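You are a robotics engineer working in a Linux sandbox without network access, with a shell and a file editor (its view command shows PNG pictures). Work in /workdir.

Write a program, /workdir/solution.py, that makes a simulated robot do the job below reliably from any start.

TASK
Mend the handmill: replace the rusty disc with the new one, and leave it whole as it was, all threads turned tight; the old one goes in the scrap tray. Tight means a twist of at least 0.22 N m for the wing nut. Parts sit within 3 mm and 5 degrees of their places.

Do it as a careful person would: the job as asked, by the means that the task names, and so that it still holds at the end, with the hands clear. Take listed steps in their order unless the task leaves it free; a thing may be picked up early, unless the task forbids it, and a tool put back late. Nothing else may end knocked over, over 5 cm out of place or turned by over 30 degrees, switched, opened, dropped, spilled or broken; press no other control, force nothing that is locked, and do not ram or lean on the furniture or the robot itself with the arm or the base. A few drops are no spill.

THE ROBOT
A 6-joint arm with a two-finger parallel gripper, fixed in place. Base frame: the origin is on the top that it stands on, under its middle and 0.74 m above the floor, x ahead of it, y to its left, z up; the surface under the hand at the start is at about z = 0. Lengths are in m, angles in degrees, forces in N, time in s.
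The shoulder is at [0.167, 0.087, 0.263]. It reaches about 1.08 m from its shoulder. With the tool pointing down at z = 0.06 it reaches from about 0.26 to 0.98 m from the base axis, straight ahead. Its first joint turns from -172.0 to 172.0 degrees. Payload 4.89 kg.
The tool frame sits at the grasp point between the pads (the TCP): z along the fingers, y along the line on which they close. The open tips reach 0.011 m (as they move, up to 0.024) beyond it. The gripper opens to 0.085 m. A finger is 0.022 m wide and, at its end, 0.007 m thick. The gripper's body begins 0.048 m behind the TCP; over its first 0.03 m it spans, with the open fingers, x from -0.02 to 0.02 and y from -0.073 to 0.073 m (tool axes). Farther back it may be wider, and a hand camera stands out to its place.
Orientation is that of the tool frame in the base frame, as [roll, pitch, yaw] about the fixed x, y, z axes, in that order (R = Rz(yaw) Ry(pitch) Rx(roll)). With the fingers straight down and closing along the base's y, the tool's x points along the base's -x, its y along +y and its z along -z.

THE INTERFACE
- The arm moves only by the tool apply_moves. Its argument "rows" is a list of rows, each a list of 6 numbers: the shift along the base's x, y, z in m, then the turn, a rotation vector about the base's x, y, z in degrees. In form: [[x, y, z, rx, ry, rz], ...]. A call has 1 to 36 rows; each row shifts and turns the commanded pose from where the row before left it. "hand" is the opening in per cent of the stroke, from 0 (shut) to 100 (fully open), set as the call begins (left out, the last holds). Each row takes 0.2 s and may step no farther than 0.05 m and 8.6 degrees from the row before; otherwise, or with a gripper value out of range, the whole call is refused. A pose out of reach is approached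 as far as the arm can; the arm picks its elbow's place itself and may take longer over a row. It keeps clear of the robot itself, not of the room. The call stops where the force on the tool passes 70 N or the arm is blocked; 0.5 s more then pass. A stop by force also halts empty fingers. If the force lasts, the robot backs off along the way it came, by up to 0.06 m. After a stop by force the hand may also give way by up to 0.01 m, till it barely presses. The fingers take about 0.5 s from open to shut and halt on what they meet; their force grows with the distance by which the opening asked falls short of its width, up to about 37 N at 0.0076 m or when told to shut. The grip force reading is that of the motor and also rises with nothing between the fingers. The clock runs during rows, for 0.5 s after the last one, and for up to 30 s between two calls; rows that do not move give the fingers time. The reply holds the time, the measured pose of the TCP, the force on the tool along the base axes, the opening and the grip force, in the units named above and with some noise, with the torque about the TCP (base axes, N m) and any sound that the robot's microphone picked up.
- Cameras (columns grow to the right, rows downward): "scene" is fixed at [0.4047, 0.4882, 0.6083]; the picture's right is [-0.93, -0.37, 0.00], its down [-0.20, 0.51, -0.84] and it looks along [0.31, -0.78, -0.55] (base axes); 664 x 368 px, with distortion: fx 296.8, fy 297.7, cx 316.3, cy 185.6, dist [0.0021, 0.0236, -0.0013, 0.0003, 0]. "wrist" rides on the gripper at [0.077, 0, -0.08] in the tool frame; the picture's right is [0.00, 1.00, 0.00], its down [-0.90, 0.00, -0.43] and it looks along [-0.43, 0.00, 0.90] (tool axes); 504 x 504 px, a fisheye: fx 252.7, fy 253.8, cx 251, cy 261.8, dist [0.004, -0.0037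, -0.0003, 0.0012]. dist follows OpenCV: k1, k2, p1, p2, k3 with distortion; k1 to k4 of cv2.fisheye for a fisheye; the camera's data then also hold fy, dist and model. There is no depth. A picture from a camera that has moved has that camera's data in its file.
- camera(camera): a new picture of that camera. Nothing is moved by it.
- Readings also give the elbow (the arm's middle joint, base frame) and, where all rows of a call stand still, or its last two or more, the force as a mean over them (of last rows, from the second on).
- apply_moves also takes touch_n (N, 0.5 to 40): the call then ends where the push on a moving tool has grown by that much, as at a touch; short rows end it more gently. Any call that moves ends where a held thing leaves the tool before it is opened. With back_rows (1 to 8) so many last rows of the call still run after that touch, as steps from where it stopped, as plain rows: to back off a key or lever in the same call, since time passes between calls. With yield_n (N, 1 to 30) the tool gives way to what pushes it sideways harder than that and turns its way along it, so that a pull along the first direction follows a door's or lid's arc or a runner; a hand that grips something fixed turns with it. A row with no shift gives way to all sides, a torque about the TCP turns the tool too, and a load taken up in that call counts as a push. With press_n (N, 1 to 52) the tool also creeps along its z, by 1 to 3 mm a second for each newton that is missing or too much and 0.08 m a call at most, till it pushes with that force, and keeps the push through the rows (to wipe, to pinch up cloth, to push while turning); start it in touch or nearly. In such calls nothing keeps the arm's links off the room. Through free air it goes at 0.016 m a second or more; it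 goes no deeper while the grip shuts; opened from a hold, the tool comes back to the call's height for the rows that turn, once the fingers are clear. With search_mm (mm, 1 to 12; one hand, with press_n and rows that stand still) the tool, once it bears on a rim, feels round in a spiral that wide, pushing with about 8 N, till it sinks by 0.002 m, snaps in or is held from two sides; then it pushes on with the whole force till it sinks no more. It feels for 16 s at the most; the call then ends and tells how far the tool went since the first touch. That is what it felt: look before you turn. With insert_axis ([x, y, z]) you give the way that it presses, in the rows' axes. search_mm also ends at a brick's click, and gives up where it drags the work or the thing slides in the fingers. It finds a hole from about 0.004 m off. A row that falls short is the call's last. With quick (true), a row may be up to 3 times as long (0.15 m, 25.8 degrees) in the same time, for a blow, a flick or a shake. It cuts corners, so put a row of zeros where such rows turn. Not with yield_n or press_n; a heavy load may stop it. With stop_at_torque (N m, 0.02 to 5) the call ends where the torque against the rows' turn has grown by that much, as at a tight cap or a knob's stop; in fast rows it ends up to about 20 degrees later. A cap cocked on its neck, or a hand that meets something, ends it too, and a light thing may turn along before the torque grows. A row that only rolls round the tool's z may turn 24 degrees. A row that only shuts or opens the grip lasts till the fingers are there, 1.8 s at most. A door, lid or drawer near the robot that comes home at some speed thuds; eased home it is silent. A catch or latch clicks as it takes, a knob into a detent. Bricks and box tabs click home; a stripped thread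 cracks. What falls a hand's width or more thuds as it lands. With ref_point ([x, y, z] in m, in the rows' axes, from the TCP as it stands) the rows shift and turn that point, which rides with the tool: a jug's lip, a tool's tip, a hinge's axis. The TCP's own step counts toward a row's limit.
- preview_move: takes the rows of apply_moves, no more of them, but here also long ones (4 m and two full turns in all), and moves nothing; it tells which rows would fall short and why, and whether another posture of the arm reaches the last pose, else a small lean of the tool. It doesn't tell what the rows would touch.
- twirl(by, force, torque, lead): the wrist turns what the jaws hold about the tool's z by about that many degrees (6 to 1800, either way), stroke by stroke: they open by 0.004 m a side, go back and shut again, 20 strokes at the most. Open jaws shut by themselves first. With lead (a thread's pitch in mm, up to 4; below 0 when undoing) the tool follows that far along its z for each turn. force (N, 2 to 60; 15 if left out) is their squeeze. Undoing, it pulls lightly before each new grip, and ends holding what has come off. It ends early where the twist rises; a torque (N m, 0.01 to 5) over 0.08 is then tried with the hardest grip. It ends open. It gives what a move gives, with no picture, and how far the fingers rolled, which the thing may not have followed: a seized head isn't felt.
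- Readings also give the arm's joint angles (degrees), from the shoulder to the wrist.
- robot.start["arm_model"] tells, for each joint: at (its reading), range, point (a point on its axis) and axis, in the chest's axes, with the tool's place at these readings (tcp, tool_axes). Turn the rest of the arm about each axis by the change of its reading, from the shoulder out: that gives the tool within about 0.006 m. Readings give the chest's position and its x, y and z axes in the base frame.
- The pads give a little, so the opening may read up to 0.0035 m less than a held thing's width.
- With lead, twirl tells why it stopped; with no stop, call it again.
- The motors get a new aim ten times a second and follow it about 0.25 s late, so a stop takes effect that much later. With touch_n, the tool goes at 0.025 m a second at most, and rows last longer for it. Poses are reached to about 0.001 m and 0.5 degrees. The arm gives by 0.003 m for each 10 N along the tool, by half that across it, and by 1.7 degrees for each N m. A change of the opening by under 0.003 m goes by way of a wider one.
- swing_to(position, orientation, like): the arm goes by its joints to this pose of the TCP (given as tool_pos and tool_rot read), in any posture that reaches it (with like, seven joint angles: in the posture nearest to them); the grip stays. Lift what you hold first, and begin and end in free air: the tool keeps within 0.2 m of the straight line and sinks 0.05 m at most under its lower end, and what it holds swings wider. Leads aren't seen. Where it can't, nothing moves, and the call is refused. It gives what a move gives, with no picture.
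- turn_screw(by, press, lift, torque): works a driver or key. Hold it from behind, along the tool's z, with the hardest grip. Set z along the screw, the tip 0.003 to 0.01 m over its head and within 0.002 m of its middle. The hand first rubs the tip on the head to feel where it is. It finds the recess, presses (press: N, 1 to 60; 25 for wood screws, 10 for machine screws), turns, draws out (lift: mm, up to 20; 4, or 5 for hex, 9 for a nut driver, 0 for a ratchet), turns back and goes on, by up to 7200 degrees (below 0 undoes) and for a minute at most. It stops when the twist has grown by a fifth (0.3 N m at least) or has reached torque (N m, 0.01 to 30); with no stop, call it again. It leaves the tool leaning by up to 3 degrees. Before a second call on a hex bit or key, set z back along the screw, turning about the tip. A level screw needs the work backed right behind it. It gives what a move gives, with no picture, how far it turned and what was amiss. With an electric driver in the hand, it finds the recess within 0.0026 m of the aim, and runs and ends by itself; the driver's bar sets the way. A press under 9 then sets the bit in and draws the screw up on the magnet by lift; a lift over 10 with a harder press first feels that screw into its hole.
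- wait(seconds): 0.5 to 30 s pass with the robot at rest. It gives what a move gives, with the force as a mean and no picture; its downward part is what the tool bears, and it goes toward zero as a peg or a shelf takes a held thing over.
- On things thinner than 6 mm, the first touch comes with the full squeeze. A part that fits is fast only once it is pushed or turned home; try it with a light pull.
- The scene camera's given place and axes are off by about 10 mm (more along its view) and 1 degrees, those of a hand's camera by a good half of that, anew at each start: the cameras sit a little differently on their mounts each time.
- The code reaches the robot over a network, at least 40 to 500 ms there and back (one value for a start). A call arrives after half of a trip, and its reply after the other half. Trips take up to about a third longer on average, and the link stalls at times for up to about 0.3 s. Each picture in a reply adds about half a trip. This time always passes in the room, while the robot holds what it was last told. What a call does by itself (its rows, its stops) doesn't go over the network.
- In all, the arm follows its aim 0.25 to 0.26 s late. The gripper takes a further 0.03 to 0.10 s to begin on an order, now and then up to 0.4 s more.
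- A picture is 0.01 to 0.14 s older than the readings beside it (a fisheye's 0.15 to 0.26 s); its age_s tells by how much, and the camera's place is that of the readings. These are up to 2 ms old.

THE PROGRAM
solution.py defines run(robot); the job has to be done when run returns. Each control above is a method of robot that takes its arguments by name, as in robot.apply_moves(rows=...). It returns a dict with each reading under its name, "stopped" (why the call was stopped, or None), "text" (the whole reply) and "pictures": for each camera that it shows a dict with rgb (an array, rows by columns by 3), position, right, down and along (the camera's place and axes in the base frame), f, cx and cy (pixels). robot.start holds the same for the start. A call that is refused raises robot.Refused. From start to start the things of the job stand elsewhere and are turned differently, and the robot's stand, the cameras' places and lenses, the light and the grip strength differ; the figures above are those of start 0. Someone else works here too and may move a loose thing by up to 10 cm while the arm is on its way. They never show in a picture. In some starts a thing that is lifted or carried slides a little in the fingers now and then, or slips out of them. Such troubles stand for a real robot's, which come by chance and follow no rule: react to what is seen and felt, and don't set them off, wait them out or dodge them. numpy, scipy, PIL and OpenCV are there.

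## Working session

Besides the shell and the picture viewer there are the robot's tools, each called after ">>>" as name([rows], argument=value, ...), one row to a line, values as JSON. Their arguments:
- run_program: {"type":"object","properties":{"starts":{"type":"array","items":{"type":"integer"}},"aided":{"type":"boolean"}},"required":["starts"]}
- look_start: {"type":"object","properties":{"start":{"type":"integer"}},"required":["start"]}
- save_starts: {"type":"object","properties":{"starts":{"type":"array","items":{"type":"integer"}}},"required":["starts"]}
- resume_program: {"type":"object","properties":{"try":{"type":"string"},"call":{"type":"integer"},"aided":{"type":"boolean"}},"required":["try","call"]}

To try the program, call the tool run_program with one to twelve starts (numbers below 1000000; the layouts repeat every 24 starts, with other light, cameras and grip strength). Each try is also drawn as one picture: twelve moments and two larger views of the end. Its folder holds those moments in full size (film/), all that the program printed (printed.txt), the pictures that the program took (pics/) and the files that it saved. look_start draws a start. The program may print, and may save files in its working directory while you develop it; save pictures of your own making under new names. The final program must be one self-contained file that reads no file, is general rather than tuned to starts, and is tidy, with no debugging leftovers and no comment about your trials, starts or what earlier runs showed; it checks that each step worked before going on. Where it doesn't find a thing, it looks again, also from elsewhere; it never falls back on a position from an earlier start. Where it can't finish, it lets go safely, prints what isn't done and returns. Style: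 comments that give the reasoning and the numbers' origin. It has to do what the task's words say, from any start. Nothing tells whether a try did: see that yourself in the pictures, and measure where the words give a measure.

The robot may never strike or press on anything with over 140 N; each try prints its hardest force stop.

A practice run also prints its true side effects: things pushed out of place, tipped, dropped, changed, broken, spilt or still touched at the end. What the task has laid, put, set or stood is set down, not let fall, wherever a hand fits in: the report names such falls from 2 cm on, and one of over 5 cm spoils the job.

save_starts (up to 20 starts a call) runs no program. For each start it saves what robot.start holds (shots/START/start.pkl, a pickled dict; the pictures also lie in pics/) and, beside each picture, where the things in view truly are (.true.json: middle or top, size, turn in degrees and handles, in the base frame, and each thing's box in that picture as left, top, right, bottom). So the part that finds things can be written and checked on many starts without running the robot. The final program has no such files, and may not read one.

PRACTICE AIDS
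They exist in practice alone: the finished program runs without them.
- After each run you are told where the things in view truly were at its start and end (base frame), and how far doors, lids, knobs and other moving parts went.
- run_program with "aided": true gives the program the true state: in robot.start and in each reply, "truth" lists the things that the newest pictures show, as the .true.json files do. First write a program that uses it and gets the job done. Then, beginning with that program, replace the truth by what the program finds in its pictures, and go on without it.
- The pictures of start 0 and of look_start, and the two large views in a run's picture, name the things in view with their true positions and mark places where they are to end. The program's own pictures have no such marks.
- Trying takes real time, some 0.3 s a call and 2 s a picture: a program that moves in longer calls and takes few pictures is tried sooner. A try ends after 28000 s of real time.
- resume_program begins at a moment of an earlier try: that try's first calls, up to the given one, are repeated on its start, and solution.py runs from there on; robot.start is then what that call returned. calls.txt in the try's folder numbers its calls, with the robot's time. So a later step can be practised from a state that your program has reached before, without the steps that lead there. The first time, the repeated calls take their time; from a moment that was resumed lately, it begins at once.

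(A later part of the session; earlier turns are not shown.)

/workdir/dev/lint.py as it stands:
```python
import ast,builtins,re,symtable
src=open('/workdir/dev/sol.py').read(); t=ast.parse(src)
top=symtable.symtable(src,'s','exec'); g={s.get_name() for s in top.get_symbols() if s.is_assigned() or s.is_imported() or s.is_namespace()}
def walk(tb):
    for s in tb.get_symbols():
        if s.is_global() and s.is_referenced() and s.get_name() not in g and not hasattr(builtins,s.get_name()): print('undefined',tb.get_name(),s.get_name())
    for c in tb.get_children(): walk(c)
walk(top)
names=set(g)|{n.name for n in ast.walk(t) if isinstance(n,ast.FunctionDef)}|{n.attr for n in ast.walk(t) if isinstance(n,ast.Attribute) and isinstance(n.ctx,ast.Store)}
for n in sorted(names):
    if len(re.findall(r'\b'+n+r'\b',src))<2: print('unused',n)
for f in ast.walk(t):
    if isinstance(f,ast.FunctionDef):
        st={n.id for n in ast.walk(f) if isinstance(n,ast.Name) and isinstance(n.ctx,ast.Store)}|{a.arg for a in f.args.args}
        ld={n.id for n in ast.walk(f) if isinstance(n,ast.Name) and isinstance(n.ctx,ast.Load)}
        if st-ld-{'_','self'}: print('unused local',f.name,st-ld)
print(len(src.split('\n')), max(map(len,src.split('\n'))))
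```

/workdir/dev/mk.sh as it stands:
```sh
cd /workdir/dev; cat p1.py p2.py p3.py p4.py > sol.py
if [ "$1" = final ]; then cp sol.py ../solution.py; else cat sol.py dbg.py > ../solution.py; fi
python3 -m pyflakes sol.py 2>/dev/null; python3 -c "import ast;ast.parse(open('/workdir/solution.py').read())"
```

```bash
cd /workdir/dev; sh mk.sh final; python3 lint.py; grep -n "_log\|truth" ../solution.py; wc -l ../solution.py; diff ../solution.py final_050.py
```

```text
unused __call__
unused __mul__
unused run
1475 109
1474 ../solution.py
543c543
<         self.joints, self.gap = reply['joint angles'], reply['finger_gap']
---
>         self.gap = reply['finger_gap']
660,685d659
<     def posed(self, joints):
<         """The tool's pose at some joint angles, by the arm's model."""
<         model, pose = self.robot.start['arm_model'], Pose(self.robot.start['chest position'])
<         for angle, at, point, axis in zip(joints, model['at'], model['point'], model['axis']):
<             spin = rotation((angle - at) * np.array(axis))
<             pose = pose * Pose(point - spin @ point, spin)
<         return pose * Pose(model['tcp'], np.transpose(model['tool_axes']))
< 
<     def unfold(self, point):
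<         """Flip a wrist that is folded back under the forearm, as the hand cannot get low like that.
< 
<         On the way the hand sticks out by 0.39 to the left of the arm, so this is done high over a
<         free point. Short steps keep the elbow over the shoulder; one long swing would throw it back.
<         """
<         if self.joints[5] > 0:
<             return
<         folded = np.r_[max(bearing(point[:2] - self.axis) - 25, SWING_LIMIT), 5, 0, 80, self.joints[4:]]
<         for joints in np.linspace(folded, np.r_[folded[:4], 85, 90, 0], 4):
<             goal = self.posed(joints)
<             angles = Rot.from_matrix(goal.R).as_euler('xyz', degrees=True).tolist()
<             reply = self.robot.swing_to(position=goal.t.tolist(), orientation=angles, like=joints.tolist())
<             self.read(reply)
<             self.aim = self.tool
<             if reply['stopped']:
<                 raise Stuck('something is in the way of the arm')
< 
876d849
<         self.arm.unfold(centre)
928c901
<             raise Stuck('the pictures share too little of the table to calibrate the camera')
---
>             raise Stuck('the table shows too little grain to calibrate the camera')
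```

>>> run_program(starts=[6026,8162,8714,7250,12002,12000,12001,12003,12004,12005,12006,12007])

```text
start 6026: the program ran to its end; ended at 817 s after 469 calls; force stops 0; side effects: none; picture: runs/062_start6026/film.png
truly, at the start (base frame, m): handmill body middle [0.165, 0.497, 0.07], turned 45.0 degrees; new disc middle [0.042, 0.36, 0.013], turned 9.0 degrees; mill yoke middle [0.172, 0.489, 0.117], turned 45.0 degrees; wing nut middle [0.127, 0.444, 0.14], turned 45.0 degrees; wing nut middle [0.218, 0.534, 0.14], turned 45.0 degrees; rusty disc middle [0.172, 0.489, 0.099], turned 45.0 degrees; scrap tray top [0.335, 0.69, 0.004], turned 18.0 degrees
truly, at the end (base frame, m): handmill body middle [0.161, 0.495, 0.07], turned 43.0 degrees; new disc middle [0.167, 0.488, 0.099], turned -46.0 degrees; mill yoke middle [0.168, 0.488, 0.117], turned 43.0 degrees; wing nut middle [0.121, 0.444, 0.14], turned 107.0 degrees; wing nut middle [0.215, 0.531, 0.14], turned -81.0 degrees; rusty disc middle [0.336, 0.688, 0.017], turned 60.0 degrees; scrap tray top [0.335, 0.69, 0.004], turned 18.0 degrees; scrap tray middle [0.335, 0.69, 0.014], turned 18.0 degrees; mill leaflet middle [0.122, 0.927, 0.133], turned 38.0 degrees
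A wing nut is turned tight with 0.52 N m.
A wing nut is turned tight with 0.71 N m.
The mill is mended.

start 8162: the program ran to its end; ended at 939 s after 438 calls; force stops 0; side effects: none; picture: runs/062_start8162/film.png
truly, at the start (base frame, m): handmill body middle [0.164, 0.495, 0.07], turned 45.0 degrees; new disc middle [0.041, 0.358, 0.013], turned 9.0 degrees; mill yoke middle [0.171, 0.488, 0.117], turned 45.0 degrees; wing nut middle [0.126, 0.443, 0.14], turned 45.0 degrees; wing nut middle [0.217, 0.533, 0.14], turned 45.0 degrees; rusty disc middle [0.171, 0.488, 0.099], turned 45.0 degrees; scrap tray top [0.333, 0.689, 0.004], turned 18.0 degrees
truly, at the end (base frame, m): handmill body middle [0.164, 0.494, 0.07], turned 45.0 degrees; new disc middle [0.171, 0.487, 0.099], turned 45.0 degrees; mill yoke middle [0.17, 0.488, 0.117], turned 45.0 degrees; wing nut middle [0.126, 0.442, 0.14], turned 104.0 degrees; wing nut middle [0.216, 0.533, 0.14], turned -81.0 degrees; rusty disc middle [0.331, 0.687, 0.017], turned 60.0 degrees; scrap tray top [0.333, 0.689, 0.004], turned 18.0 degrees; scrap tray middle [0.333, 0.689, 0.014], turned 18.0 degrees; mill leaflet middle [0.12, 0.926, 0.133], turned 38.0 degrees
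A wing nut is turned tight with 0.66 N m.
A wing nut is turned tight with 0.78 N m.
The mill is mended.

start 8714: the program ran to its end; ended at 853 s after 499 calls; force stops 0; side effects: none; picture: runs/062_start8714/film.png
truly, at the start (base frame, m): handmill body middle [0.166, 0.496, 0.07], turned 45.0 degrees; new disc middle [0.043, 0.36, 0.013], turned 9.0 degrees; mill yoke middle [0.173, 0.489, 0.117], turned 45.0 degrees; wing nut middle [0.127, 0.444, 0.14], turned 45.0 degrees; wing nut middle [0.218, 0.534, 0.14], turned 45.0 degrees; rusty disc middle [0.173, 0.489, 0.099], turned 45.0 degrees; scrap tray top [0.335, 0.69, 0.004], turned 18.0 degrees
truly, at the end (base frame, m): handmill body middle [0.166, 0.496, 0.07], turned 45.0 degrees; new disc middle [0.173, 0.489, 0.099], turned -45.0 degrees; mill yoke middle [0.173, 0.49, 0.117], turned 45.0 degrees; wing nut middle [0.127, 0.444, 0.14], turned 105.0 degrees; wing nut middle [0.218, 0.534, 0.14], turned -79.0 degrees; rusty disc middle [0.334, 0.689, 0.017], turned 57.0 degrees; scrap tray top [0.335, 0.69, 0.004], turned 18.0 degrees; scrap tray middle [0.335, 0.69, 0.014], turned 18.0 degrees; mill leaflet middle [0.122, 0.927, 0.133], turned 38.0 degrees
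A wing nut is turned tight with 0.62 N m.
A wing nut is turned tight with 0.51 N m.
The mill is mended.

start 7250: the program ran to its end; ended at 796 s after 434 calls; force stops 0; side effects: none; picture: runs/062_start7250/film.png
truly, at the start (base frame, m): handmill body middle [0.165, 0.497, 0.07], turned 45.0 degrees; new disc middle [0.042, 0.36, 0.013], turned 9.0 degrees; mill yoke middle [0.172, 0.489, 0.117], turned 45.0 degrees; wing nut middle [0.127, 0.444, 0.14], turned 45.0 degrees; wing nut middle [0.218, 0.534, 0.14], turned 45.0 degrees; rusty disc middle [0.172, 0.489, 0.099], turned 45.0 degrees; scrap tray top [0.335, 0.69, 0.004], turned 18.0 degrees; mill parts board middle [-0.141, 0.286, 0.005], turned 45.0 degrees
truly, at the end (base frame, m): handmill body middle [0.165, 0.496, 0.07], turned 45.0 degrees; new disc middle [0.173, 0.489, 0.099], turned 44.0 degrees; mill yoke middle [0.173, 0.489, 0.117], turned 45.0 degrees; wing nut middle [0.127, 0.444, 0.14], turned 99.0 degrees; wing nut middle [0.218, 0.534, 0.14], turned -84.0 degrees; rusty disc middle [0.333, 0.691, 0.017], turned 60.0 degrees; scrap tray top [0.335, 0.69, 0.004], turned 18.0 degrees; scrap tray middle [0.335, 0.69, 0.014], turned 18.0 degrees; mill leaflet middle [0.122, 0.927, 0.133], turned 38.0 degrees
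A wing nut is turned tight with 0.65 N m.
A wing nut is turned tight with 0.74 N m.
The mill is mended.

start 12002: the program ran to its end; ended at 824 s after 436 calls; force stops 0; side effects: none; picture: runs/062_start12002/film.png
truly, at the start (base frame, m): handmill body middle [0.164, 0.495, 0.07], turned 45.0 degrees; new disc middle [0.041, 0.358, 0.013], turned 9.0 degrees; mill yoke middle [0.171, 0.488, 0.117], turned 45.0 degrees; wing nut middle [0.126, 0.443, 0.14], turned 45.0 degrees; wing nut middle [0.217, 0.533, 0.14], turned 45.0 degrees; rusty disc middle [0.171, 0.488, 0.099], turned 45.0 degrees; scrap tray top [0.333, 0.689, 0.004], turned 18.0 degrees
truly, at the end (base frame, m): handmill body middle [0.164, 0.494, 0.07], turned 45.0 degrees; new disc middle [0.172, 0.487, 0.099], turned 44.0 degrees; mill yoke middle [0.17, 0.487, 0.117], turned 45.0 degrees; wing nut middle [0.125, 0.442, 0.14], turned 105.0 degrees; wing nut middle [0.216, 0.532, 0.14], turned 97.0 degrees; rusty disc middle [0.333, 0.688, 0.017], turned 60.0 degrees; scrap tray top [0.333, 0.689, 0.004], turned 18.0 degrees; scrap tray middle [0.333, 0.689, 0.014], turned 18.0 degrees; mill leaflet middle [0.12, 0.926, 0.133], turned 38.0 degrees
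A wing nut is turned tight with 0.54 N m.
A wing nut is turned tight with 0.71 N m.
The mill is mended.

start 12000: the program ran to its end; ended at 1316 s after 770 calls; force stops 0; side effects: none; picture: runs/062_start12000/film.png
truly, at the start (base frame, m): handmill body middle [0.326, -0.073, 0.07], turned -172.0 degrees; new disc middle [0.732, 0.078, 0.023], turned 100.0 degrees; mill yoke middle [0.325, -0.064, 0.117], turned -172.0 degrees; wing nut middle [0.388, -0.054, 0.14], turned -172.0 degrees; wing nut middle [0.261, -0.073, 0.14], turned -172.0 degrees; rusty disc middle [0.325, -0.064, 0.099], turned -172.0 degrees; scrap tray top [0.109, -0.283, 0.004], turned -164.0 degrees; mill parts board middle [0.669, 0.076, 0.005], turned -113.0 degrees
truly, at the end (base frame, m): handmill body middle [0.328, -0.072, 0.07], turned -169.0 degrees; new disc middle [0.326, -0.062, 0.099], turned 11.0 degrees; mill yoke middle [0.326, -0.062, 0.117], turned -169.0 degrees; wing nut middle [0.389, -0.051, 0.14], turned -169.0 degrees; wing nut middle [0.263, -0.074, 0.14], turned -7.0 degrees; rusty disc middle [0.115, -0.282, 0.017], turned 39.0 degrees; scrap tray top [0.109, -0.283, 0.004], turned -164.0 degrees; mill leaflet middle [0.314, -0.506, 0.133], turned -136.0 degrees; scrap tray middle [0.109, -0.283, 0.014], turned -164.0 degrees
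The rusty disc has slipped and is fetched again.
A wing nut is turned tight with 0.74 N m.
The wing nut has slipped and is fetched again.
The wing nut has slipped and is fetched again.
A wing nut is turned tight with 0.68 N m.
The mill is mended.

start 12001: the program ran to its end; ended at 861 s after 469 calls; force stops 0; side effects: none; picture: runs/062_start12001/film.png
truly, at the start (base frame, m): handmill body middle [0.446, -0.07, 0.07], turned -76.0 degrees; new disc middle [0.297, 0.171, 0.023], turned 9.0 degrees; mill yoke middle [0.436, -0.072, 0.117], turned -76.0 degrees; wing nut middle [0.421, -0.01, 0.14], turned -76.0 degrees; wing nut middle [0.451, -0.134, 0.14], turned -76.0 degrees; rusty disc middle [0.436, -0.072, 0.099], turned -76.0 degrees; scrap tray top [0.624, -0.293, 0.004], turned -63.0 degrees; scrap tray middle [0.624, -0.293, 0.014], turned -63.0 degrees; mill leaflet middle [0.794, -0.006, 0.133], turned -45.0 degrees
truly, at the end (base frame, m): handmill body middle [0.445, -0.069, 0.07], turned -76.0 degrees; new disc middle [0.435, -0.071, 0.099], turned -75.0 degrees; mill yoke middle [0.435, -0.07, 0.117], turned -76.0 degrees; wing nut middle [0.419, -0.009, 0.14], turned -164.0 degrees; wing nut middle [0.45, -0.133, 0.14], turned -175.0 degrees; rusty disc middle [0.624, -0.292, 0.017], turned -60.0 degrees; scrap tray top [0.624, -0.293, 0.004], turned -63.0 degrees; scrap tray middle [0.624, -0.293, 0.014], turned -63.0 degrees; mill leaflet middle [0.794, -0.006, 0.133], turned -45.0 degrees
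A wing nut is turned tight with 0.75 N m.
A wing nut is turned tight with 0.57 N m.
The mill is mended.

start 12003: the program ran to its end; ended at 743 s after 437 calls; force stops 0; side effects: none; picture: runs/062_start12003/film.png
truly, at the start (base frame, m): handmill body middle [0.275, -0.312, 0.07], turned -92.0 degrees; new disc middle [0.403, -0.05, 0.023], turned -170.0 degrees; mill yoke middle [0.265, -0.312, 0.117], turned -92.0 degrees; wing nut middle [0.268, -0.248, 0.14], turned -92.0 degrees; wing nut middle [0.262, -0.376, 0.14], turned -92.0 degrees; rusty disc middle [0.265, -0.312, 0.099], turned -92.0 degrees; scrap tray top [0.219, -0.594, 0.004], turned -61.0 degrees; scrap tray middle [0.219, -0.594, 0.014], turned -61.0 degrees; mill leaflet middle [0.568, -0.525, 0.133], turned -94.0 degrees
truly, at the end (base frame, m): handmill body middle [0.274, -0.312, 0.07], turned -92.0 degrees; new disc middle [0.264, -0.312, 0.099], turned 177.0 degrees; mill yoke middle [0.264, -0.312, 0.117], turned -92.0 degrees; wing nut middle [0.267, -0.248, 0.14], turned -35.0 degrees; wing nut middle [0.262, -0.375, 0.14], turned 138.0 degrees; rusty disc middle [0.219, -0.594, 0.017], turned -98.0 degrees; scrap tray top [0.219, -0.594, 0.004], turned -61.0 degrees; mill leaflet middle [0.568, -0.525, 0.133], turned -94.0 degrees; scrap tray middle [0.219, -0.594, 0.014], turned -61.0 degrees
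A wing nut is turned tight with 0.65 N m.
A wing nut is turned tight with 0.58 N m.
The mill is mended.

start 12004: the program ran to its end; ended at 772 s after 440 calls; force stops 0; side effects: none; picture: runs/062_start12004/film.png
truly, at the start (base frame, m): handmill body middle [0.406, 0.01, 0.07], turned -43.0 degrees; new disc middle [0.322, 0.319, 0.023], turned 118.0 degrees; mill yoke middle [0.399, 0.003, 0.117], turned -43.0 degrees; wing nut middle [0.352, 0.046, 0.14], turned -43.0 degrees; wing nut middle [0.445, -0.041, 0.14], turned -43.0 degrees; rusty disc middle [0.399, 0.003, 0.099], turned -43.0 degrees; scrap tray top [0.571, -0.211, 0.004], turned -17.0 degrees
truly, at the end (base frame, m): handmill body middle [0.405, 0.01, 0.07], turned -43.0 degrees; new disc middle [0.398, 0.002, 0.099], turned 47.0 degrees; mill yoke middle [0.399, 0.002, 0.117], turned -43.0 degrees; wing nut middle [0.351, 0.046, 0.14], turned -160.0 degrees; wing nut middle [0.445, -0.041, 0.14], turned -166.0 degrees; rusty disc middle [0.567, -0.209, 0.017], turned -60.0 degrees; scrap tray top [0.571, -0.211, 0.004], turned -17.0 degrees; scrap tray middle [0.571, -0.211, 0.014], turned -17.0 degrees; mill leaflet middle [0.823, -0.091, 0.133], turned -43.0 degrees
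A wing nut is turned tight with 0.66 N m.
A wing nut is turned tight with 0.61 N m.
The mill is mended.

start 12005: the program ran to its end; ended at 857 s after 480 calls; force stops 0; side effects: none; picture: runs/062_start12005/film.png
truly, at the start (base frame, m): handmill body middle [0.342, 0.011, 0.07], turned -165.0 degrees; new disc middle [0.558, 0.185, 0.022], turned -28.0 degrees; mill yoke middle [0.339, 0.02, 0.117], turned -165.0 degrees; wing nut middle [0.401, 0.037, 0.14], turned -165.0 degrees; wing nut middle [0.277, 0.004, 0.14], turned -165.0 degrees; rusty disc middle [0.339, 0.02, 0.099], turned -165.0 degrees; scrap tray top [0.214, -0.245, 0.004], turned -144.0 degrees
truly, at the end (base frame, m): handmill body middle [0.339, 0.012, 0.07], turned -164.0 degrees; new disc middle [0.336, 0.022, 0.099], turned -74.0 degrees; mill yoke middle [0.337, 0.022, 0.117], turned -164.0 degrees; wing nut middle [0.398, 0.039, 0.14], turned 27.0 degrees; wing nut middle [0.275, 0.004, 0.14], turned 13.0 degrees; rusty disc middle [0.221, -0.24, 0.017], turned 150.0 degrees; scrap tray top [0.214, -0.245, 0.004], turned -144.0 degrees; mill parts board middle [0.608, 0.32, 0.005], turned -125.0 degrees
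A wing nut is turned tight with 0.75 N m.
A wing nut is turned tight with 0.76 N m.
The mill is mended.

start 12006: the program ran to its end; ended at 830 s after 479 calls; force stops 0; side effects: none; picture: runs/062_start12006/film.png
truly, at the start (base frame, m): handmill body middle [0.307, 0.162, 0.07], turned -127.0 degrees; new disc middle [0.37, 0.434, 0.023], turned 79.0 degrees; mill yoke middle [0.299, 0.168, 0.117], turned -127.0 degrees; wing nut middle [0.338, 0.219, 0.14], turned -127.0 degrees; wing nut middle [0.261, 0.116, 0.14], turned -127.0 degrees; rusty disc middle [0.299, 0.168, 0.099], turned -127.0 degrees; scrap tray top [0.283, -0.161, 0.004], turned -99.0 degrees; mill parts board middle [0.229, 0.496, 0.005], turned -97.0 degrees
truly, at the end (base frame, m): handmill body middle [0.306, 0.162, 0.07], turned -126.0 degrees; new disc middle [0.299, 0.168, 0.099], turned 54.0 degrees; mill yoke middle [0.299, 0.169, 0.117], turned -126.0 degrees; wing nut middle [0.336, 0.219, 0.14], turned -120.0 degrees; wing nut middle [0.26, 0.116, 0.14], turned 41.0 degrees; rusty disc middle [0.298, -0.164, 0.017], turned 120.0 degrees; scrap tray top [0.283, -0.161, 0.004], turned -99.0 degrees; mill parts board middle [0.229, 0.496, 0.005], turned -97.0 degrees
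A wing nut is turned tight with 0.60 N m.
A wing nut is turned tight with 0.53 N m.
The mill is mended.

start 12007: the program ran to its end; ended at 743 s after 432 calls; force stops 0; side effects: none; picture: runs/062_start12007/film.png
truly, at the start (base frame, m): handmill body middle [0.49, -0.143, 0.07], turned -39.0 degrees; new disc middle [0.429, 0.105, 0.021], turned 102.0 degrees; mill yoke middle [0.484, -0.151, 0.117], turned -39.0 degrees; wing nut middle [0.434, -0.11, 0.14], turned -39.0 degrees; wing nut middle [0.534, -0.191, 0.14], turned -39.0 degrees; rusty disc middle [0.484, -0.151, 0.099], turned -39.0 degrees; scrap tray top [0.714, -0.36, 0.004], turned -65.0 degrees
truly, at the end (base frame, m): handmill body middle [0.489, -0.143, 0.07], turned -39.0 degrees; new disc middle [0.482, -0.15, 0.099], turned 51.0 degrees; mill yoke middle [0.482, -0.15, 0.117], turned -39.0 degrees; wing nut middle [0.433, -0.11, 0.14], turned 4.0 degrees; wing nut middle [0.533, -0.191, 0.14], turned -176.0 degrees; rusty disc middle [0.712, -0.361, 0.017], turned -30.0 degrees; scrap tray top [0.714, -0.36, 0.004], turned -65.0 degrees; mill leaflet middle [0.851, -0.107, 0.133], turned -37.0 degrees; scrap tray middle [0.714, -0.36, 0.014], turned -65.0 degrees
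A wing nut is turned tight with 0.54 N m.
A wing nut is turned tight with 0.66 N m.
The mill is mended.
```

```bash
cd /workdir; cp solution.py dev/final_052.py; sed -n 1,520p solution.py
```

```text
"""Mend the handmill: swap its rusty disc for the new one and screw it together again.

Lengths are in m and angles in degrees unless noted; the shapes of the parts are in mm.
"""
import itertools
from dataclasses import dataclass

import cv2
import numpy as np
from scipy import ndimage
from scipy.optimize import least_squares
from scipy.spatial import ConvexHull
from scipy.spatial.transform import Rotation as Rot


# ---------------------------------------------------------------- geometry

UP = np.array([0.0, 0.0, 1.0])


def wrap(angle, period=360.0):
    return (angle + period / 2) % period - period / 2


def turn(axis, angle):
    return Rot.from_euler(axis, angle, degrees=True).as_matrix()


def rotation(vector):
    return Rot.from_rotvec(vector, degrees=True).as_matrix()


def heading(angle):
    return turn('z', angle)[:, 0]


def bearing(vector):
    return np.degrees(np.arctan2(vector[..., 1], vector[..., 0]))


def apart(a, b):
    """Distance seen from above."""
    return np.linalg.norm(np.asarray(a)[..., :2] - np.asarray(b)[..., :2], axis=-1)


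def grid(centre, half, cell, z=0.0):
    """The points of a square plan around centre."""
    steps = np.arange(-round(half / cell), round(half / cell) + 1) * cell
    x, y = np.meshgrid(centre[0] + steps, centre[1] + steps)
    return np.dstack([x, y, np.full_like(x, z)])


class Pose:
    """A rigid placement: calling it maps points, multiplying chains placements."""

    def __init__(self, t=(0, 0, 0), R=np.eye(3)):
        self.t, self.R = np.array(t, float), np.array(R, float)
        self.yaw = bearing(self.R[:, 0])
        self.tilt = np.degrees(np.arccos(np.clip(self.R[2, 2], -1, 1)))

    def __call__(self, points):
        return np.asarray(points) @ self.R.T + self.t

    def __mul__(self, other):
        return Pose(self(other.t), self.R @ other.R)

    def inv(self):
        return Pose(-self.R.T @ self.t, self.R.T)


def level(t, yaw):
    return Pose(t, turn('z', yaw))


def spun(yaw):
    return Pose(R=turn('z', yaw))


# ---------------------------------------------------------------- the parts

BRIGHT, DULL, VAGUE = 1, 2, 3  # stands out from the wood / does not / is not to be trusted


class Solid:
    """A convex piece of a part, given by its corners in mm."""

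    def __init__(self, corners, finish=BRIGHT):
        self.corners, self.finish = np.array(corners, float) / 1000, finish
        planes = np.unique(ConvexHull(self.corners).equations.round(7), axis=0)
        self.normals, self.offsets = planes[:, :3], planes[:, 3]
        self.middle = (self.corners.min(0) + self.corners.max(0)) / 2
        self.radius = np.linalg.norm(self.corners - self.middle, axis=1).max()


def rod(rings, x=0, finish=BRIGHT, sides=20):
    """An upright turned piece; rings are (radius, z)."""
    angles = np.arange(sides) * 2 * np.pi / sides
    return Solid([(x + r * np.cos(a), r * np.sin(a), z) for r, z in rings for a in angles], finish)


def pipe(rings, z):
    """A turned piece that lies along y; rings are (radius, y)."""
    angles = np.arange(20) * np.pi / 10
    return Solid([(r * np.cos(a), y, z + r * np.sin(a)) for r, y in rings for a in angles])


def box(xs, ys, zs, finish=BRIGHT):
    return Solid(list(itertools.product(xs, ys, zs)), finish)


# Sizes are measured from close pictures. A part's origin is the middle of its foot, with x
# along the nut's wings, the yoke's bar or the mill's two studs.
WING = ((6, 1), (11, 3), (17, 9), (21, 16), (21, 19.5), (19, 23), (15.5, 24), (11, 20), (6, 10))
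NUT = [rod([(7.5, 0), (7.5, 12)]), rod([(4.3, -0.05), (4.3, 12.05)], 0, DULL),
       *(Solid([(side * x, y, z) for y in (-2.5, 2.5) for x, z in WING]) for side in (-1, 1))]
YOKE = [box((-56, 56), (-8.5, 8.5), (36, 49.5)), rod([(13, 34.5), (13, 51)]),
        rod([(4, 51), (4, 62)]), box((-3.5, 3.5), (-14, 14), (60, 75)),
        *(rod([(11, 0), (11, 50)], x) for x in (-64, 64)),
        *(rod([(4.6, -0.05), (4.6, 50.05)], x, DULL) for x in (-64, 64))]
BODY = [rod([(49, 74), (49, 86)], sides=40), box((-78, 78), (-13.5, 13.5), (66, 76)),
        box((-36, 36), (108, 116), (16, 82)), pipe([(14, 0), (14, 80)], 47),
        pipe([(14, 80), (18, 108)], 47), pipe([(17, -45), (22, -76)], 47),
        *(rod([(4, 76), (4, 142)], x) for x in (-64, 64))]
PLATE, HUB = [(45, 0), (45, 4.5), (16, 9)], [(16, 5), (16, 26)]
DISC = [rod(PLATE, sides=40), rod(HUB, 0, VAGUE)]
DULL_DISC = [rod(PLATE, 0, DULL, 40), rod(HUB, 0, DULL)]
PLINTH = [box((-100, 100), (-110, 130), (0, 20))]
TRAY = [box((-85, 85), (-75, 75), (0, 24))]
BOARD = [box((-130, 130), (-150, 150), (0, 10))]

DISC_SEAT, YOKE_SEAT = Pose((0, 0, 0.086)), Pose((0, 0, 0.078))  # in the mill's frame
NUT_SEATS = [Pose((-0.064, 0, 0.128)), Pose((0.064, 0, 0.128))]
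WHOLE_MILL = [(BODY, Pose()), (DULL_DISC, DISC_SEAT), (YOKE, YOKE_SEAT),
              *((NUT, seat) for seat in NUT_SEATS)]


def trace(eye, rays, scene):
    """Cast rays into a list of (solids, pose): the depth, item and finish that each meets."""
    shape, rays = rays.shape[:-1], rays.reshape(-1, 3)
    depth, owner = np.full(len(rays), np.inf), np.full(len(rays), -1)
    look = np.zeros(len(rays), int)
    for item, (solids, pose) in enumerate(scene):
        origin, d = pose.inv()(eye), rays @ pose.R
        for solid in solids:
            c = solid.middle - origin
            near = np.flatnonzero(c @ c - (d @ c) ** 2 < solid.radius ** 2)
            slope = d[near] @ solid.normals.T + 1e-12
            t = -(solid.normals @ origin + solid.offsets) / slope
            front = np.where(slope < 0, t, -np.inf)
            enter, leave = front.max(1), np.where(slope > 0, t, np.inf).min(1)
            hit = (enter > 0) & (enter < leave) & (enter < depth[near])
            i, face = near[hit], front[hit].argmax(1)
            depth[i], owner[i], look[i] = enter[hit], item, solid.finish
            if solid.finish == BRIGHT:  # steel that mirrors the table takes on its colour
                bounce = rays[i, 2] - 2 * slope[hit, face] * (solid.normals[face] @ pose.R[2])
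                look[i[bounce < -0.55]] = DULL
    return depth.reshape(shape), owner.reshape(shape), look.reshape(shape)


def relief(scene, centre, half, cell, side=1):
    """Heights and finishes of a scene on a square plan, as seen from 9 m above, or from below."""
    rays = grid((0, 0), half, cell, -9.0 * side)
    rays /= np.linalg.norm(rays, axis=2, keepdims=True)
    depth, _, look = trace(np.r_[centre[:2], 9 * side], rays, scene)
    return side * (9 - depth), look


# ---------------------------------------------------------------- pictures

def sample(image, px):
    px = px.astype(np.float32)
    return cv2.remap(image, px[..., 0], px[..., 1], cv2.INTER_LINEAR)


def ramp(value, none, full):
    return np.clip((value - none) / (full - none), 0, 1).astype(np.float32)


def hues(rgb):
    """How warm and how ruddy colours are.

    In white light the first is near 0.1 on steel, 0.63 on the table and over 0.45 on other wood and
    rust. The second is about -0.04 on the table, 0.03 on the board, 0.1 on rust and 0.4 on the tray.
    """
    r, g, b = np.moveaxis(np.log(rgb + 4), -1, 0)  # the 4 keeps the grain from colouring what is dark
    return r - b, (r + b) / 2 - g


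def balanced(rgb):
    """A picture without its colour cast, which the table gives away: it is the yellowest big thing."""
    lit = rgb[::3, ::3].reshape(-1, 3)
    warm, ruddy = hues(lit[lit[:, 1] > 0.3 * np.percentile(lit[:, 1], 90)])
    yellow = warm / 2 - ruddy
    wood = yellow >= np.percentile(yellow, 88)
    for _ in range(3):
        wood = (abs(warm - np.median(warm[wood])) < 0.18) & (abs(ruddy - np.median(ruddy[wood])) < 0.05)
    cast, tinge = np.median(warm[wood]) - 0.63, np.percentile(ruddy[wood], 30) + 0.045
    return rgb * np.exp([-cast / 2, tinge, cast / 2]).astype('f4')


class View:
    """A picture with its camera and the colour maps that tell the things apart."""

    def __init__(self, picture, fix=np.zeros(6)):
        self.picture = picture
        self.focal = np.array([picture['f'], picture.get('fy', picture['f'])])
        self.centre = np.array([picture['cx'], picture['cy']])
        self.fisheye = picture.get('model') == 'fisheye'
        self.radial = np.array(picture['dist'][:4 if self.fisheye else 2])
        self.hand = []
        self.mount(fix)
        rgb = balanced(cv2.GaussianBlur(picture['rgb'].astype('f4'), (0, 0), 0.6))
        r, g, b = np.moveaxis(rgb + 4, 2, 0)
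        self.light = np.log((r + g + b) / 3)
        self.tint = np.dstack([r - 1.08 * b, b])  # first layer: zero on steel, however bright
        self.warm, self.ruddy = hues(rgb)
        y, x = np.indices(r.shape)
        self.seen = np.ones(r.shape, np.float32)
        self.clear = self.seen
        if self.fisheye:  # the image circle; the fingers stand in its lower two fifths
            self.seen = (np.hypot(x - self.centre[0], y - self.centre[1]) < 255).astype('f4')
            self.clear = self.seen * (y < self.centre[1] + 45)

    def mount(self, fix):
        """Place the camera, with a shift and turn of its own axes as the correction."""
        axes = np.column_stack([self.picture[key] for key in ('right', 'down', 'along')])
        axes = Rot.from_matrix(axes).as_matrix()
        self.eye = self.picture['position'] + axes @ fix[:3]
        self.axes = axes @ Rot.from_rotvec(fix[3:]).as_matrix()

    def stretch(self, t):
        return 1 + t * t * np.polyval(self.radial[::-1], t * t)

    def project(self, points):
        q = (np.asarray(points) - self.eye) @ self.axes
        r = np.hypot(q[..., 0], q[..., 1]) + 1e-12
        t = np.minimum(np.arctan2(r, q[..., 2]), 1.3)
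        t = t if self.fisheye else np.tan(t)
        return q[..., :2] * (t * self.stretch(t) / r)[..., None] * self.focal + self.centre

    def rays(self, px):
        m = (np.asarray(px, float) - self.centre) / self.focal
        t = r = np.linalg.norm(m, axis=-1, keepdims=True) + 1e-12
        for _ in range(4):
            t = r / self.stretch(t)
        t = t if self.fisheye else np.arctan(t)
        return np.concatenate([m * np.sin(t) / r, np.cos(t)], -1) @ self.axes.T

    def on_table(self, px):
        d = self.rays(px)
        return self.eye - d * self.eye[2] / np.minimum(d[..., 2:], -1e-3)


def steel(view):
    return ramp(view.warm, 0.46, 0.18)


def red(view):
    """The tray's gloss pales its colour but leaves this ratio near 0.4; that of rust is near 0.17."""
    return ramp(view.ruddy / np.clip(view.warm, 0.5, 0.85), 0.26, 0.33)


def rust(view):
    return ramp(view.ruddy, 0.01, 0.08) * ramp(view.warm, 0.25, 0.4) * (1 - red(view))


def table_wood(view):
    return ramp(view.ruddy, 0.012, -0.012) * ramp(view.warm, 0.3, 0.4)


def board_wood(view):
    return ramp(view.ruddy, -0.012, 0.012) * ramp(view.warm, 0.25, 0.35) * (1 - red(view))


def plan(views, colour, points):
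    """A colour map at these points: 0.5 where all views show it, -0.5 where none does."""
    total, weight = 0, 0
    for view in views:
        px = view.project(points)
        total = total + sample((colour(view) - 0.5) * view.clear, px)
        weight = weight + sample(view.clear, px)
    return total / np.maximum(weight, 1)


def likeness(views, colour, scene, centre, half, cell, yaws):
    """How well a level thing would match at each yaw and each cell of a square, up to 1.

    The thing's top view is cut into layers, and each is compared with the pictures as they
    fall on a plane at that height: the colour should be on the thing and not just beside it.
    """
    size = max(apart(pose(s.corners), (0, 0)).max() for solids, pose in scene for s in solids)
    height, look = relief(scene, (0, 0), size + 5 * cell, cell)
    inside = (look == BRIGHT) | (look == VAGUE)
    distance, nearest = ndimage.distance_transform_edt(~inside, return_indices=True)
    beside = (distance > 1) & (distance <= 4.5)
    weights = (inside / inside.sum() - beside / beside.sum()).astype(np.float32)
    layers = np.round(height[tuple(nearest)] / (3 * cell)) * 3 * cell
    margin = len(weights) // 2
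    scores = 0
    for z in np.unique(layers[weights != 0]):
        shown = plan(views, colour, grid(centre, (round(half / cell) + margin) * cell, cell, centre[2] + z))
        spins = (cv2.getRotationMatrix2D((margin, margin), -float(yaw), 1) for yaw in yaws)
        stencils = (cv2.warpAffine(weights * (layers == z), spin, weights.shape) for spin in spins)
        scores = scores + np.array([cv2.matchTemplate(shown, s, cv2.TM_CCORR) for s in stencils])
    return scores


def spot(views, cues, centre, half, cell, yaws=(0,), count=1, spacing=0.05):
    """The best few places for a thing as (score, pose); its cues are (colour, scene) pairs."""
    scores = np.mean([likeness(views, *cue, centre, half, cell, yaws) for cue in cues], axis=0)
    points, found = grid(centre, half, cell, centre[2]), []
    for _ in range(count):
        k, y, x = np.unravel_index(scores.argmax(), scores.shape)
        found.append((float(scores[k, y, x]), level(points[y, x], yaws[k])))
        scores[:, apart(points, points[y, x]) < spacing] = -1
    return found


def likeliest(finds):
    return max(finds, key=lambda find: find[0])


def outline(view, scene, own):
    """Points on the borders where the first items of a scene show steel, and the way out of it."""
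    corners = view.project(np.vstack([pose(s.corners) for solids, pose in scene[:own] for s in solids]))
    low, high = np.maximum(corners.min(0) - 8, 0), np.minimum(corners.max(0) + 8, view.seen.shape[::-1])
    if (high - low).min() < 8:
        return np.zeros((0, 3)), np.zeros((0, 2))
    step = max(0.5, np.sqrt(np.prod(high - low)) / 220)
    px = np.dstack(np.meshgrid(np.arange(low[0], high[0], step), np.arange(low[1], high[1], step)))
    depth, owner, look = trace(view.eye, view.rays(px), scene)
    mine = ((look == BRIGHT) & (owner < own)).astype(np.float32)
    vague = (look == VAGUE) | ((look == BRIGHT) & (owner >= own)) | (sample(view.seen, px) < 1)
    vague = ndimage.maximum_filter(vague, 2 * int(2.5 / step) + 1)
    gy, gx = np.gradient(cv2.GaussianBlur(mine, (0, 0), 1.5))
    edge = (mine > ndimage.binary_erosion(mine, border_value=1)) & ~vague & (np.hypot(gx, gy) > 0.15)
    out = -np.c_[gx[edge], gy[edge]]
    out /= np.linalg.norm(out, axis=1, keepdims=True)
    border = px[edge] + out * step / 2 * np.abs(out).max(1, keepdims=True)
    return view.eye + view.rays(border) * depth[edge][:, None], out


def edges(view, px, out, reach):
    """How many pixels along out the picture turns from steel to wood, and whether it does."""
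    s = np.arange(-reach - 2, reach + 2.01, 0.5)
    tint, blue = np.moveaxis(sample(view.tint, px[:, None] + s[None, :, None] * out[:, None]), 2, 0)
    rise, s = tint[:, 4:] - tint[:, :-4], s[3:-3]
    a, b, c = rise[:, :-2], rise[:, 1:-1], rise[:, 2:]
    peaks = (b >= a) & (b > c) & (b > 0.11 * blue[:, 6:])
    best = (peaks * b * np.exp(-0.5 * (s / reach) ** 2)).argmax(1)
    a, b, c, found = (m[np.arange(len(px)), best] for m in (a, b, c, peaks))
    return s[best] + 0.5 * np.clip(0.5 * (a - c) / np.minimum(a - 2 * b + c, -1e-6), -1, 1), found


def fit(views, parts, start, play, others=(), axes=np.eye(3), reaches=(8, 4, 2.5, 2)):
    """Move parts, a list of (solids, pose), as one till their outline meets that in the views.

    play is how far they may be from start: mm along and degrees about the given axes.
    others hide them or stand behind them. Returns the share of outline that fits, and the pose.
    """
    play = np.array(play) * np.repeat([0.001, np.pi / 180], 3)

    def moved(x):
        step = x[:6] * play
        return Pose(start.t + axes @ step[:3], Rot.from_rotvec(axes @ step[3:]).as_matrix() @ start.R)

    def across(x):  # the last unknown is the tenths of a pixel by which blur swells the steel
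        pose = moved(x)
        return np.concatenate([(v.project(pose(p)) * out).sum(1) for v, p, out in marks]) + 0.1 * x[6]

    x = np.zeros(7)
    for reach in reaches:
        pose, marks = moved(x), []
        for view in views:
            scene = [(solids, pose * place) for solids, place in parts] + list(others) + view.hand
            points, out = outline(view, scene, len(parts))
            if len(points):
                marks.append((view, pose.inv()(points), out))
        if not marks:
            return 0.0, pose
        for width in (reach, max(2, reach / 2)):
            found = [edges(v, v.project(moved(x)(p)), out, width) for v, p, out in marks]
            offset, ok = map(np.concatenate, zip(*found))
            aim = across(x) - 0.1 * x[6] + offset
            for _ in range(4):  # Gauss-Newton; some ten neighbouring points tell as much as one
                miss = across(x) - aim
                slope = np.column_stack([(across(x + d * 1e-3) - aim - miss) * 1e3 for d in np.eye(7)])
                weighted = slope.T * (0.1 * ok / (1 + (4 * miss / width) ** 2))
                x = x - np.linalg.solve(weighted @ slope + np.eye(7), weighted @ miss + x)
    return float(np.mean(ok & (abs(across(x) - aim) < 1.2))), moved(x)


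def along_ribs(views, pose):
    """Turn a disc's pose onto its eight ribs; every other one is square to its hole."""
    angle, r = np.meshgrid(np.radians(np.arange(0, 360, 0.5)), np.arange(23, 40))
    points = pose(np.dstack([r * np.cos(angle), r * np.sin(angle), 12.5 - 0.155 * r]) / 1000)
    lines = 0
    for view in views:
        light = sample(view.light, view.project(points))
        lines = lines + abs(light - ndimage.median_filter(light, (1, 41), mode='wrap')).mean(0)
    lines = ndimage.gaussian_filter1d(lines.reshape(8, -1).sum(0), 4, mode='wrap')
    return pose * spun(wrap(lines.argmax() / 2, 45))


def grain_matches(views, centre, reach):
    """Pixels at which two views show the same grain of the table, away from the mill at centre."""
    cell, half = 0.0012, 12
    points, margin = grid(centre, 0.36, cell), half + reach
    usable = np.pad(apart(points, centre)[margin:-margin, margin:-margin] > 0.16, margin)
    maps = []
    for view in views:
        px = view.project(points)
        light = sample(view.light, px)
        grain = cv2.GaussianBlur(light, (0, 0), 0.6) - cv2.GaussianBlur(light, (0, 0), 4)
        shown = ndimage.minimum_filter(sample(view.clear, px), 2 * half + 1) > 0.99
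        maps.append((np.clip(grain, -0.06, 0.06), shown & usable))
    matches = []
    for i, j in itertools.combinations(range(len(views)), 2):
        (first, first_shown), (second, second_shown) = maps[i], maps[j]
        corners = cv2.goodFeaturesToTrack(first, 250, 0.01, 14, blockSize=15,
                                          mask=(first_shown & second_shown).astype(np.uint8))
        pairs = []
        for x, y in () if corners is None else corners[:, 0].astype(int):
            scores = cv2.matchTemplate(second[y - margin:y + margin + 1, x - margin:x + margin + 1],
                                       first[y - half:y + half + 1, x - half:x + half + 1],
                                       cv2.TM_CCOEFF_NORMED)
            _, top, _, (u, v) = cv2.minMaxLoc(scores)
            if top < 0.7 or not (0 < u < 2 * reach and 0 < v < 2 * reach):
                continue
            n = scores[v - 1:v + 2, u - 1:u + 2]
            skew = (n[0, 2] + n[2, 0] - n[2, 2] - n[0, 0]) / 4
            bend = [[2 * top - n[1, 2] - n[1, 0], skew], [skew, 2 * top - n[2, 1] - n[0, 1]]]
            if np.linalg.eigvalsh(bend)[0] > 0.02:  # a peak, not a ridge along the grain
                peak = np.linalg.solve(bend, [n[1, 2] - n[1, 0], n[2, 1] - n[0, 1]]) / 2 + (u, v)
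                pairs.append((points[y, x], points[y, x] + np.r_[(peak - reach) * cell, 0]))
        if pairs:
            here, there = np.swapaxes(pairs, 0, 1)
            matches.append((views[i], views[i].project(here), views[j], views[j].project(there)))
    return matches


def calibrate(views, centre):
    """Find how the wrist camera really sits, by making the table agree between the views.

    Returns the correction for View.mount and the number of matches that bear it out.
    """
    def misses(fix):
        for view in views:
            view.mount(fix)
        return np.vstack([b.project(a.on_table(here)) - there for a, here, b, there in matches]).ravel()

    fix = np.zeros(6)
    for reach, scales in ((24, (3, 1, 0.4)), (4, (0.3,))):
        matches = grain_matches(views, centre, reach)
        if not matches:
            return fix, 0
        for scale in scales:
            fix = least_squares(misses, fix, loss='cauchy', f_scale=scale, x_scale=0.01).x
        agree = np.sum(np.linalg.norm(misses(fix).reshape(-1, 2), axis=1) < 0.8)
    return fix, int(agree)


# In the tool's frame: the gripper's body, the camera and, whichever way it is turned, the wrist.
PALM = [box((-23, 23), (-76, 76), (-130, -45)), box((-42, 112), (-40, 40), (-130, -58)),
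        rod([(45, -130), (110, -200), (110, -300)], sides=8)]


def fingers(gap):
    """The room that the fingers take in the tool's frame, with a little to spare."""
    inner, tip = gap * 500 - 0.5, fingertips(gap) * 1000 + 1
    pad = (-12, 12), np.array([inner, inner + 11]), (-25, tip)
    link = (-16, 16), np.array([inner + 4, inner + 24]), (-50, tip - 24)
    return [box(xs, side * ys, zs, VAGUE) for xs, ys, zs in (pad, link) for side in (-1, 1)]


def fingertips(gap):
    """How far the fingers reach beyond the tool point: 24 mm shut, 22 half open, 11 open."""
    return 0.024 - 0.013 * (max(gap, 0) / 0.085) ** 2.7


# ---------------------------------------------------------------- the arm

class Stuck(Exception):
    """The job cannot go on."""


class Slipped(Exception):
    """The held part has left the fingers."""


STILL = [0.0] * 6
DOWN = np.diag([1.0, -1.0, -1.0])
STROKE = 0.085         # of the gripper
UPPER_ARM, FOREARM = 0.425, 0.392  # these and the wrist's offsets are from the arm's model
WRIST_OFFSET = 0.1333  # the wrist runs this far beside the plane of the first joint
ROLL_LIMIT = 170       # the last joint ends at 175
SWING_LIMIT = -101     # some 5 degrees farther to the right the arm meets the robot's body
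GIVE = 0.00015         # m for each N across the tool
CRUISE = 0.25          # at this height a held yoke clears the mill


def pointing_down(point, yaw):
    """The tool with its fingers straight down and its camera on the side of yaw."""
    return Pose(point, turn('z', yaw) @ DOWN)


def raised(pose, dz):
    return Pose(pose.t + dz * UP, pose.R)


def at_least(pose, z):
    return raised(pose, max(0, z - pose.t[2]))


def row(a, b):
    return np.r_[b.t - a.t, Rot.from_matrix(b.R @ a.R.T).as_rotvec(degrees=True)]


def roll_rows(angle, step=23):
    """Rows that roll the downward tool clockwise, which is the way to tighten."""
```

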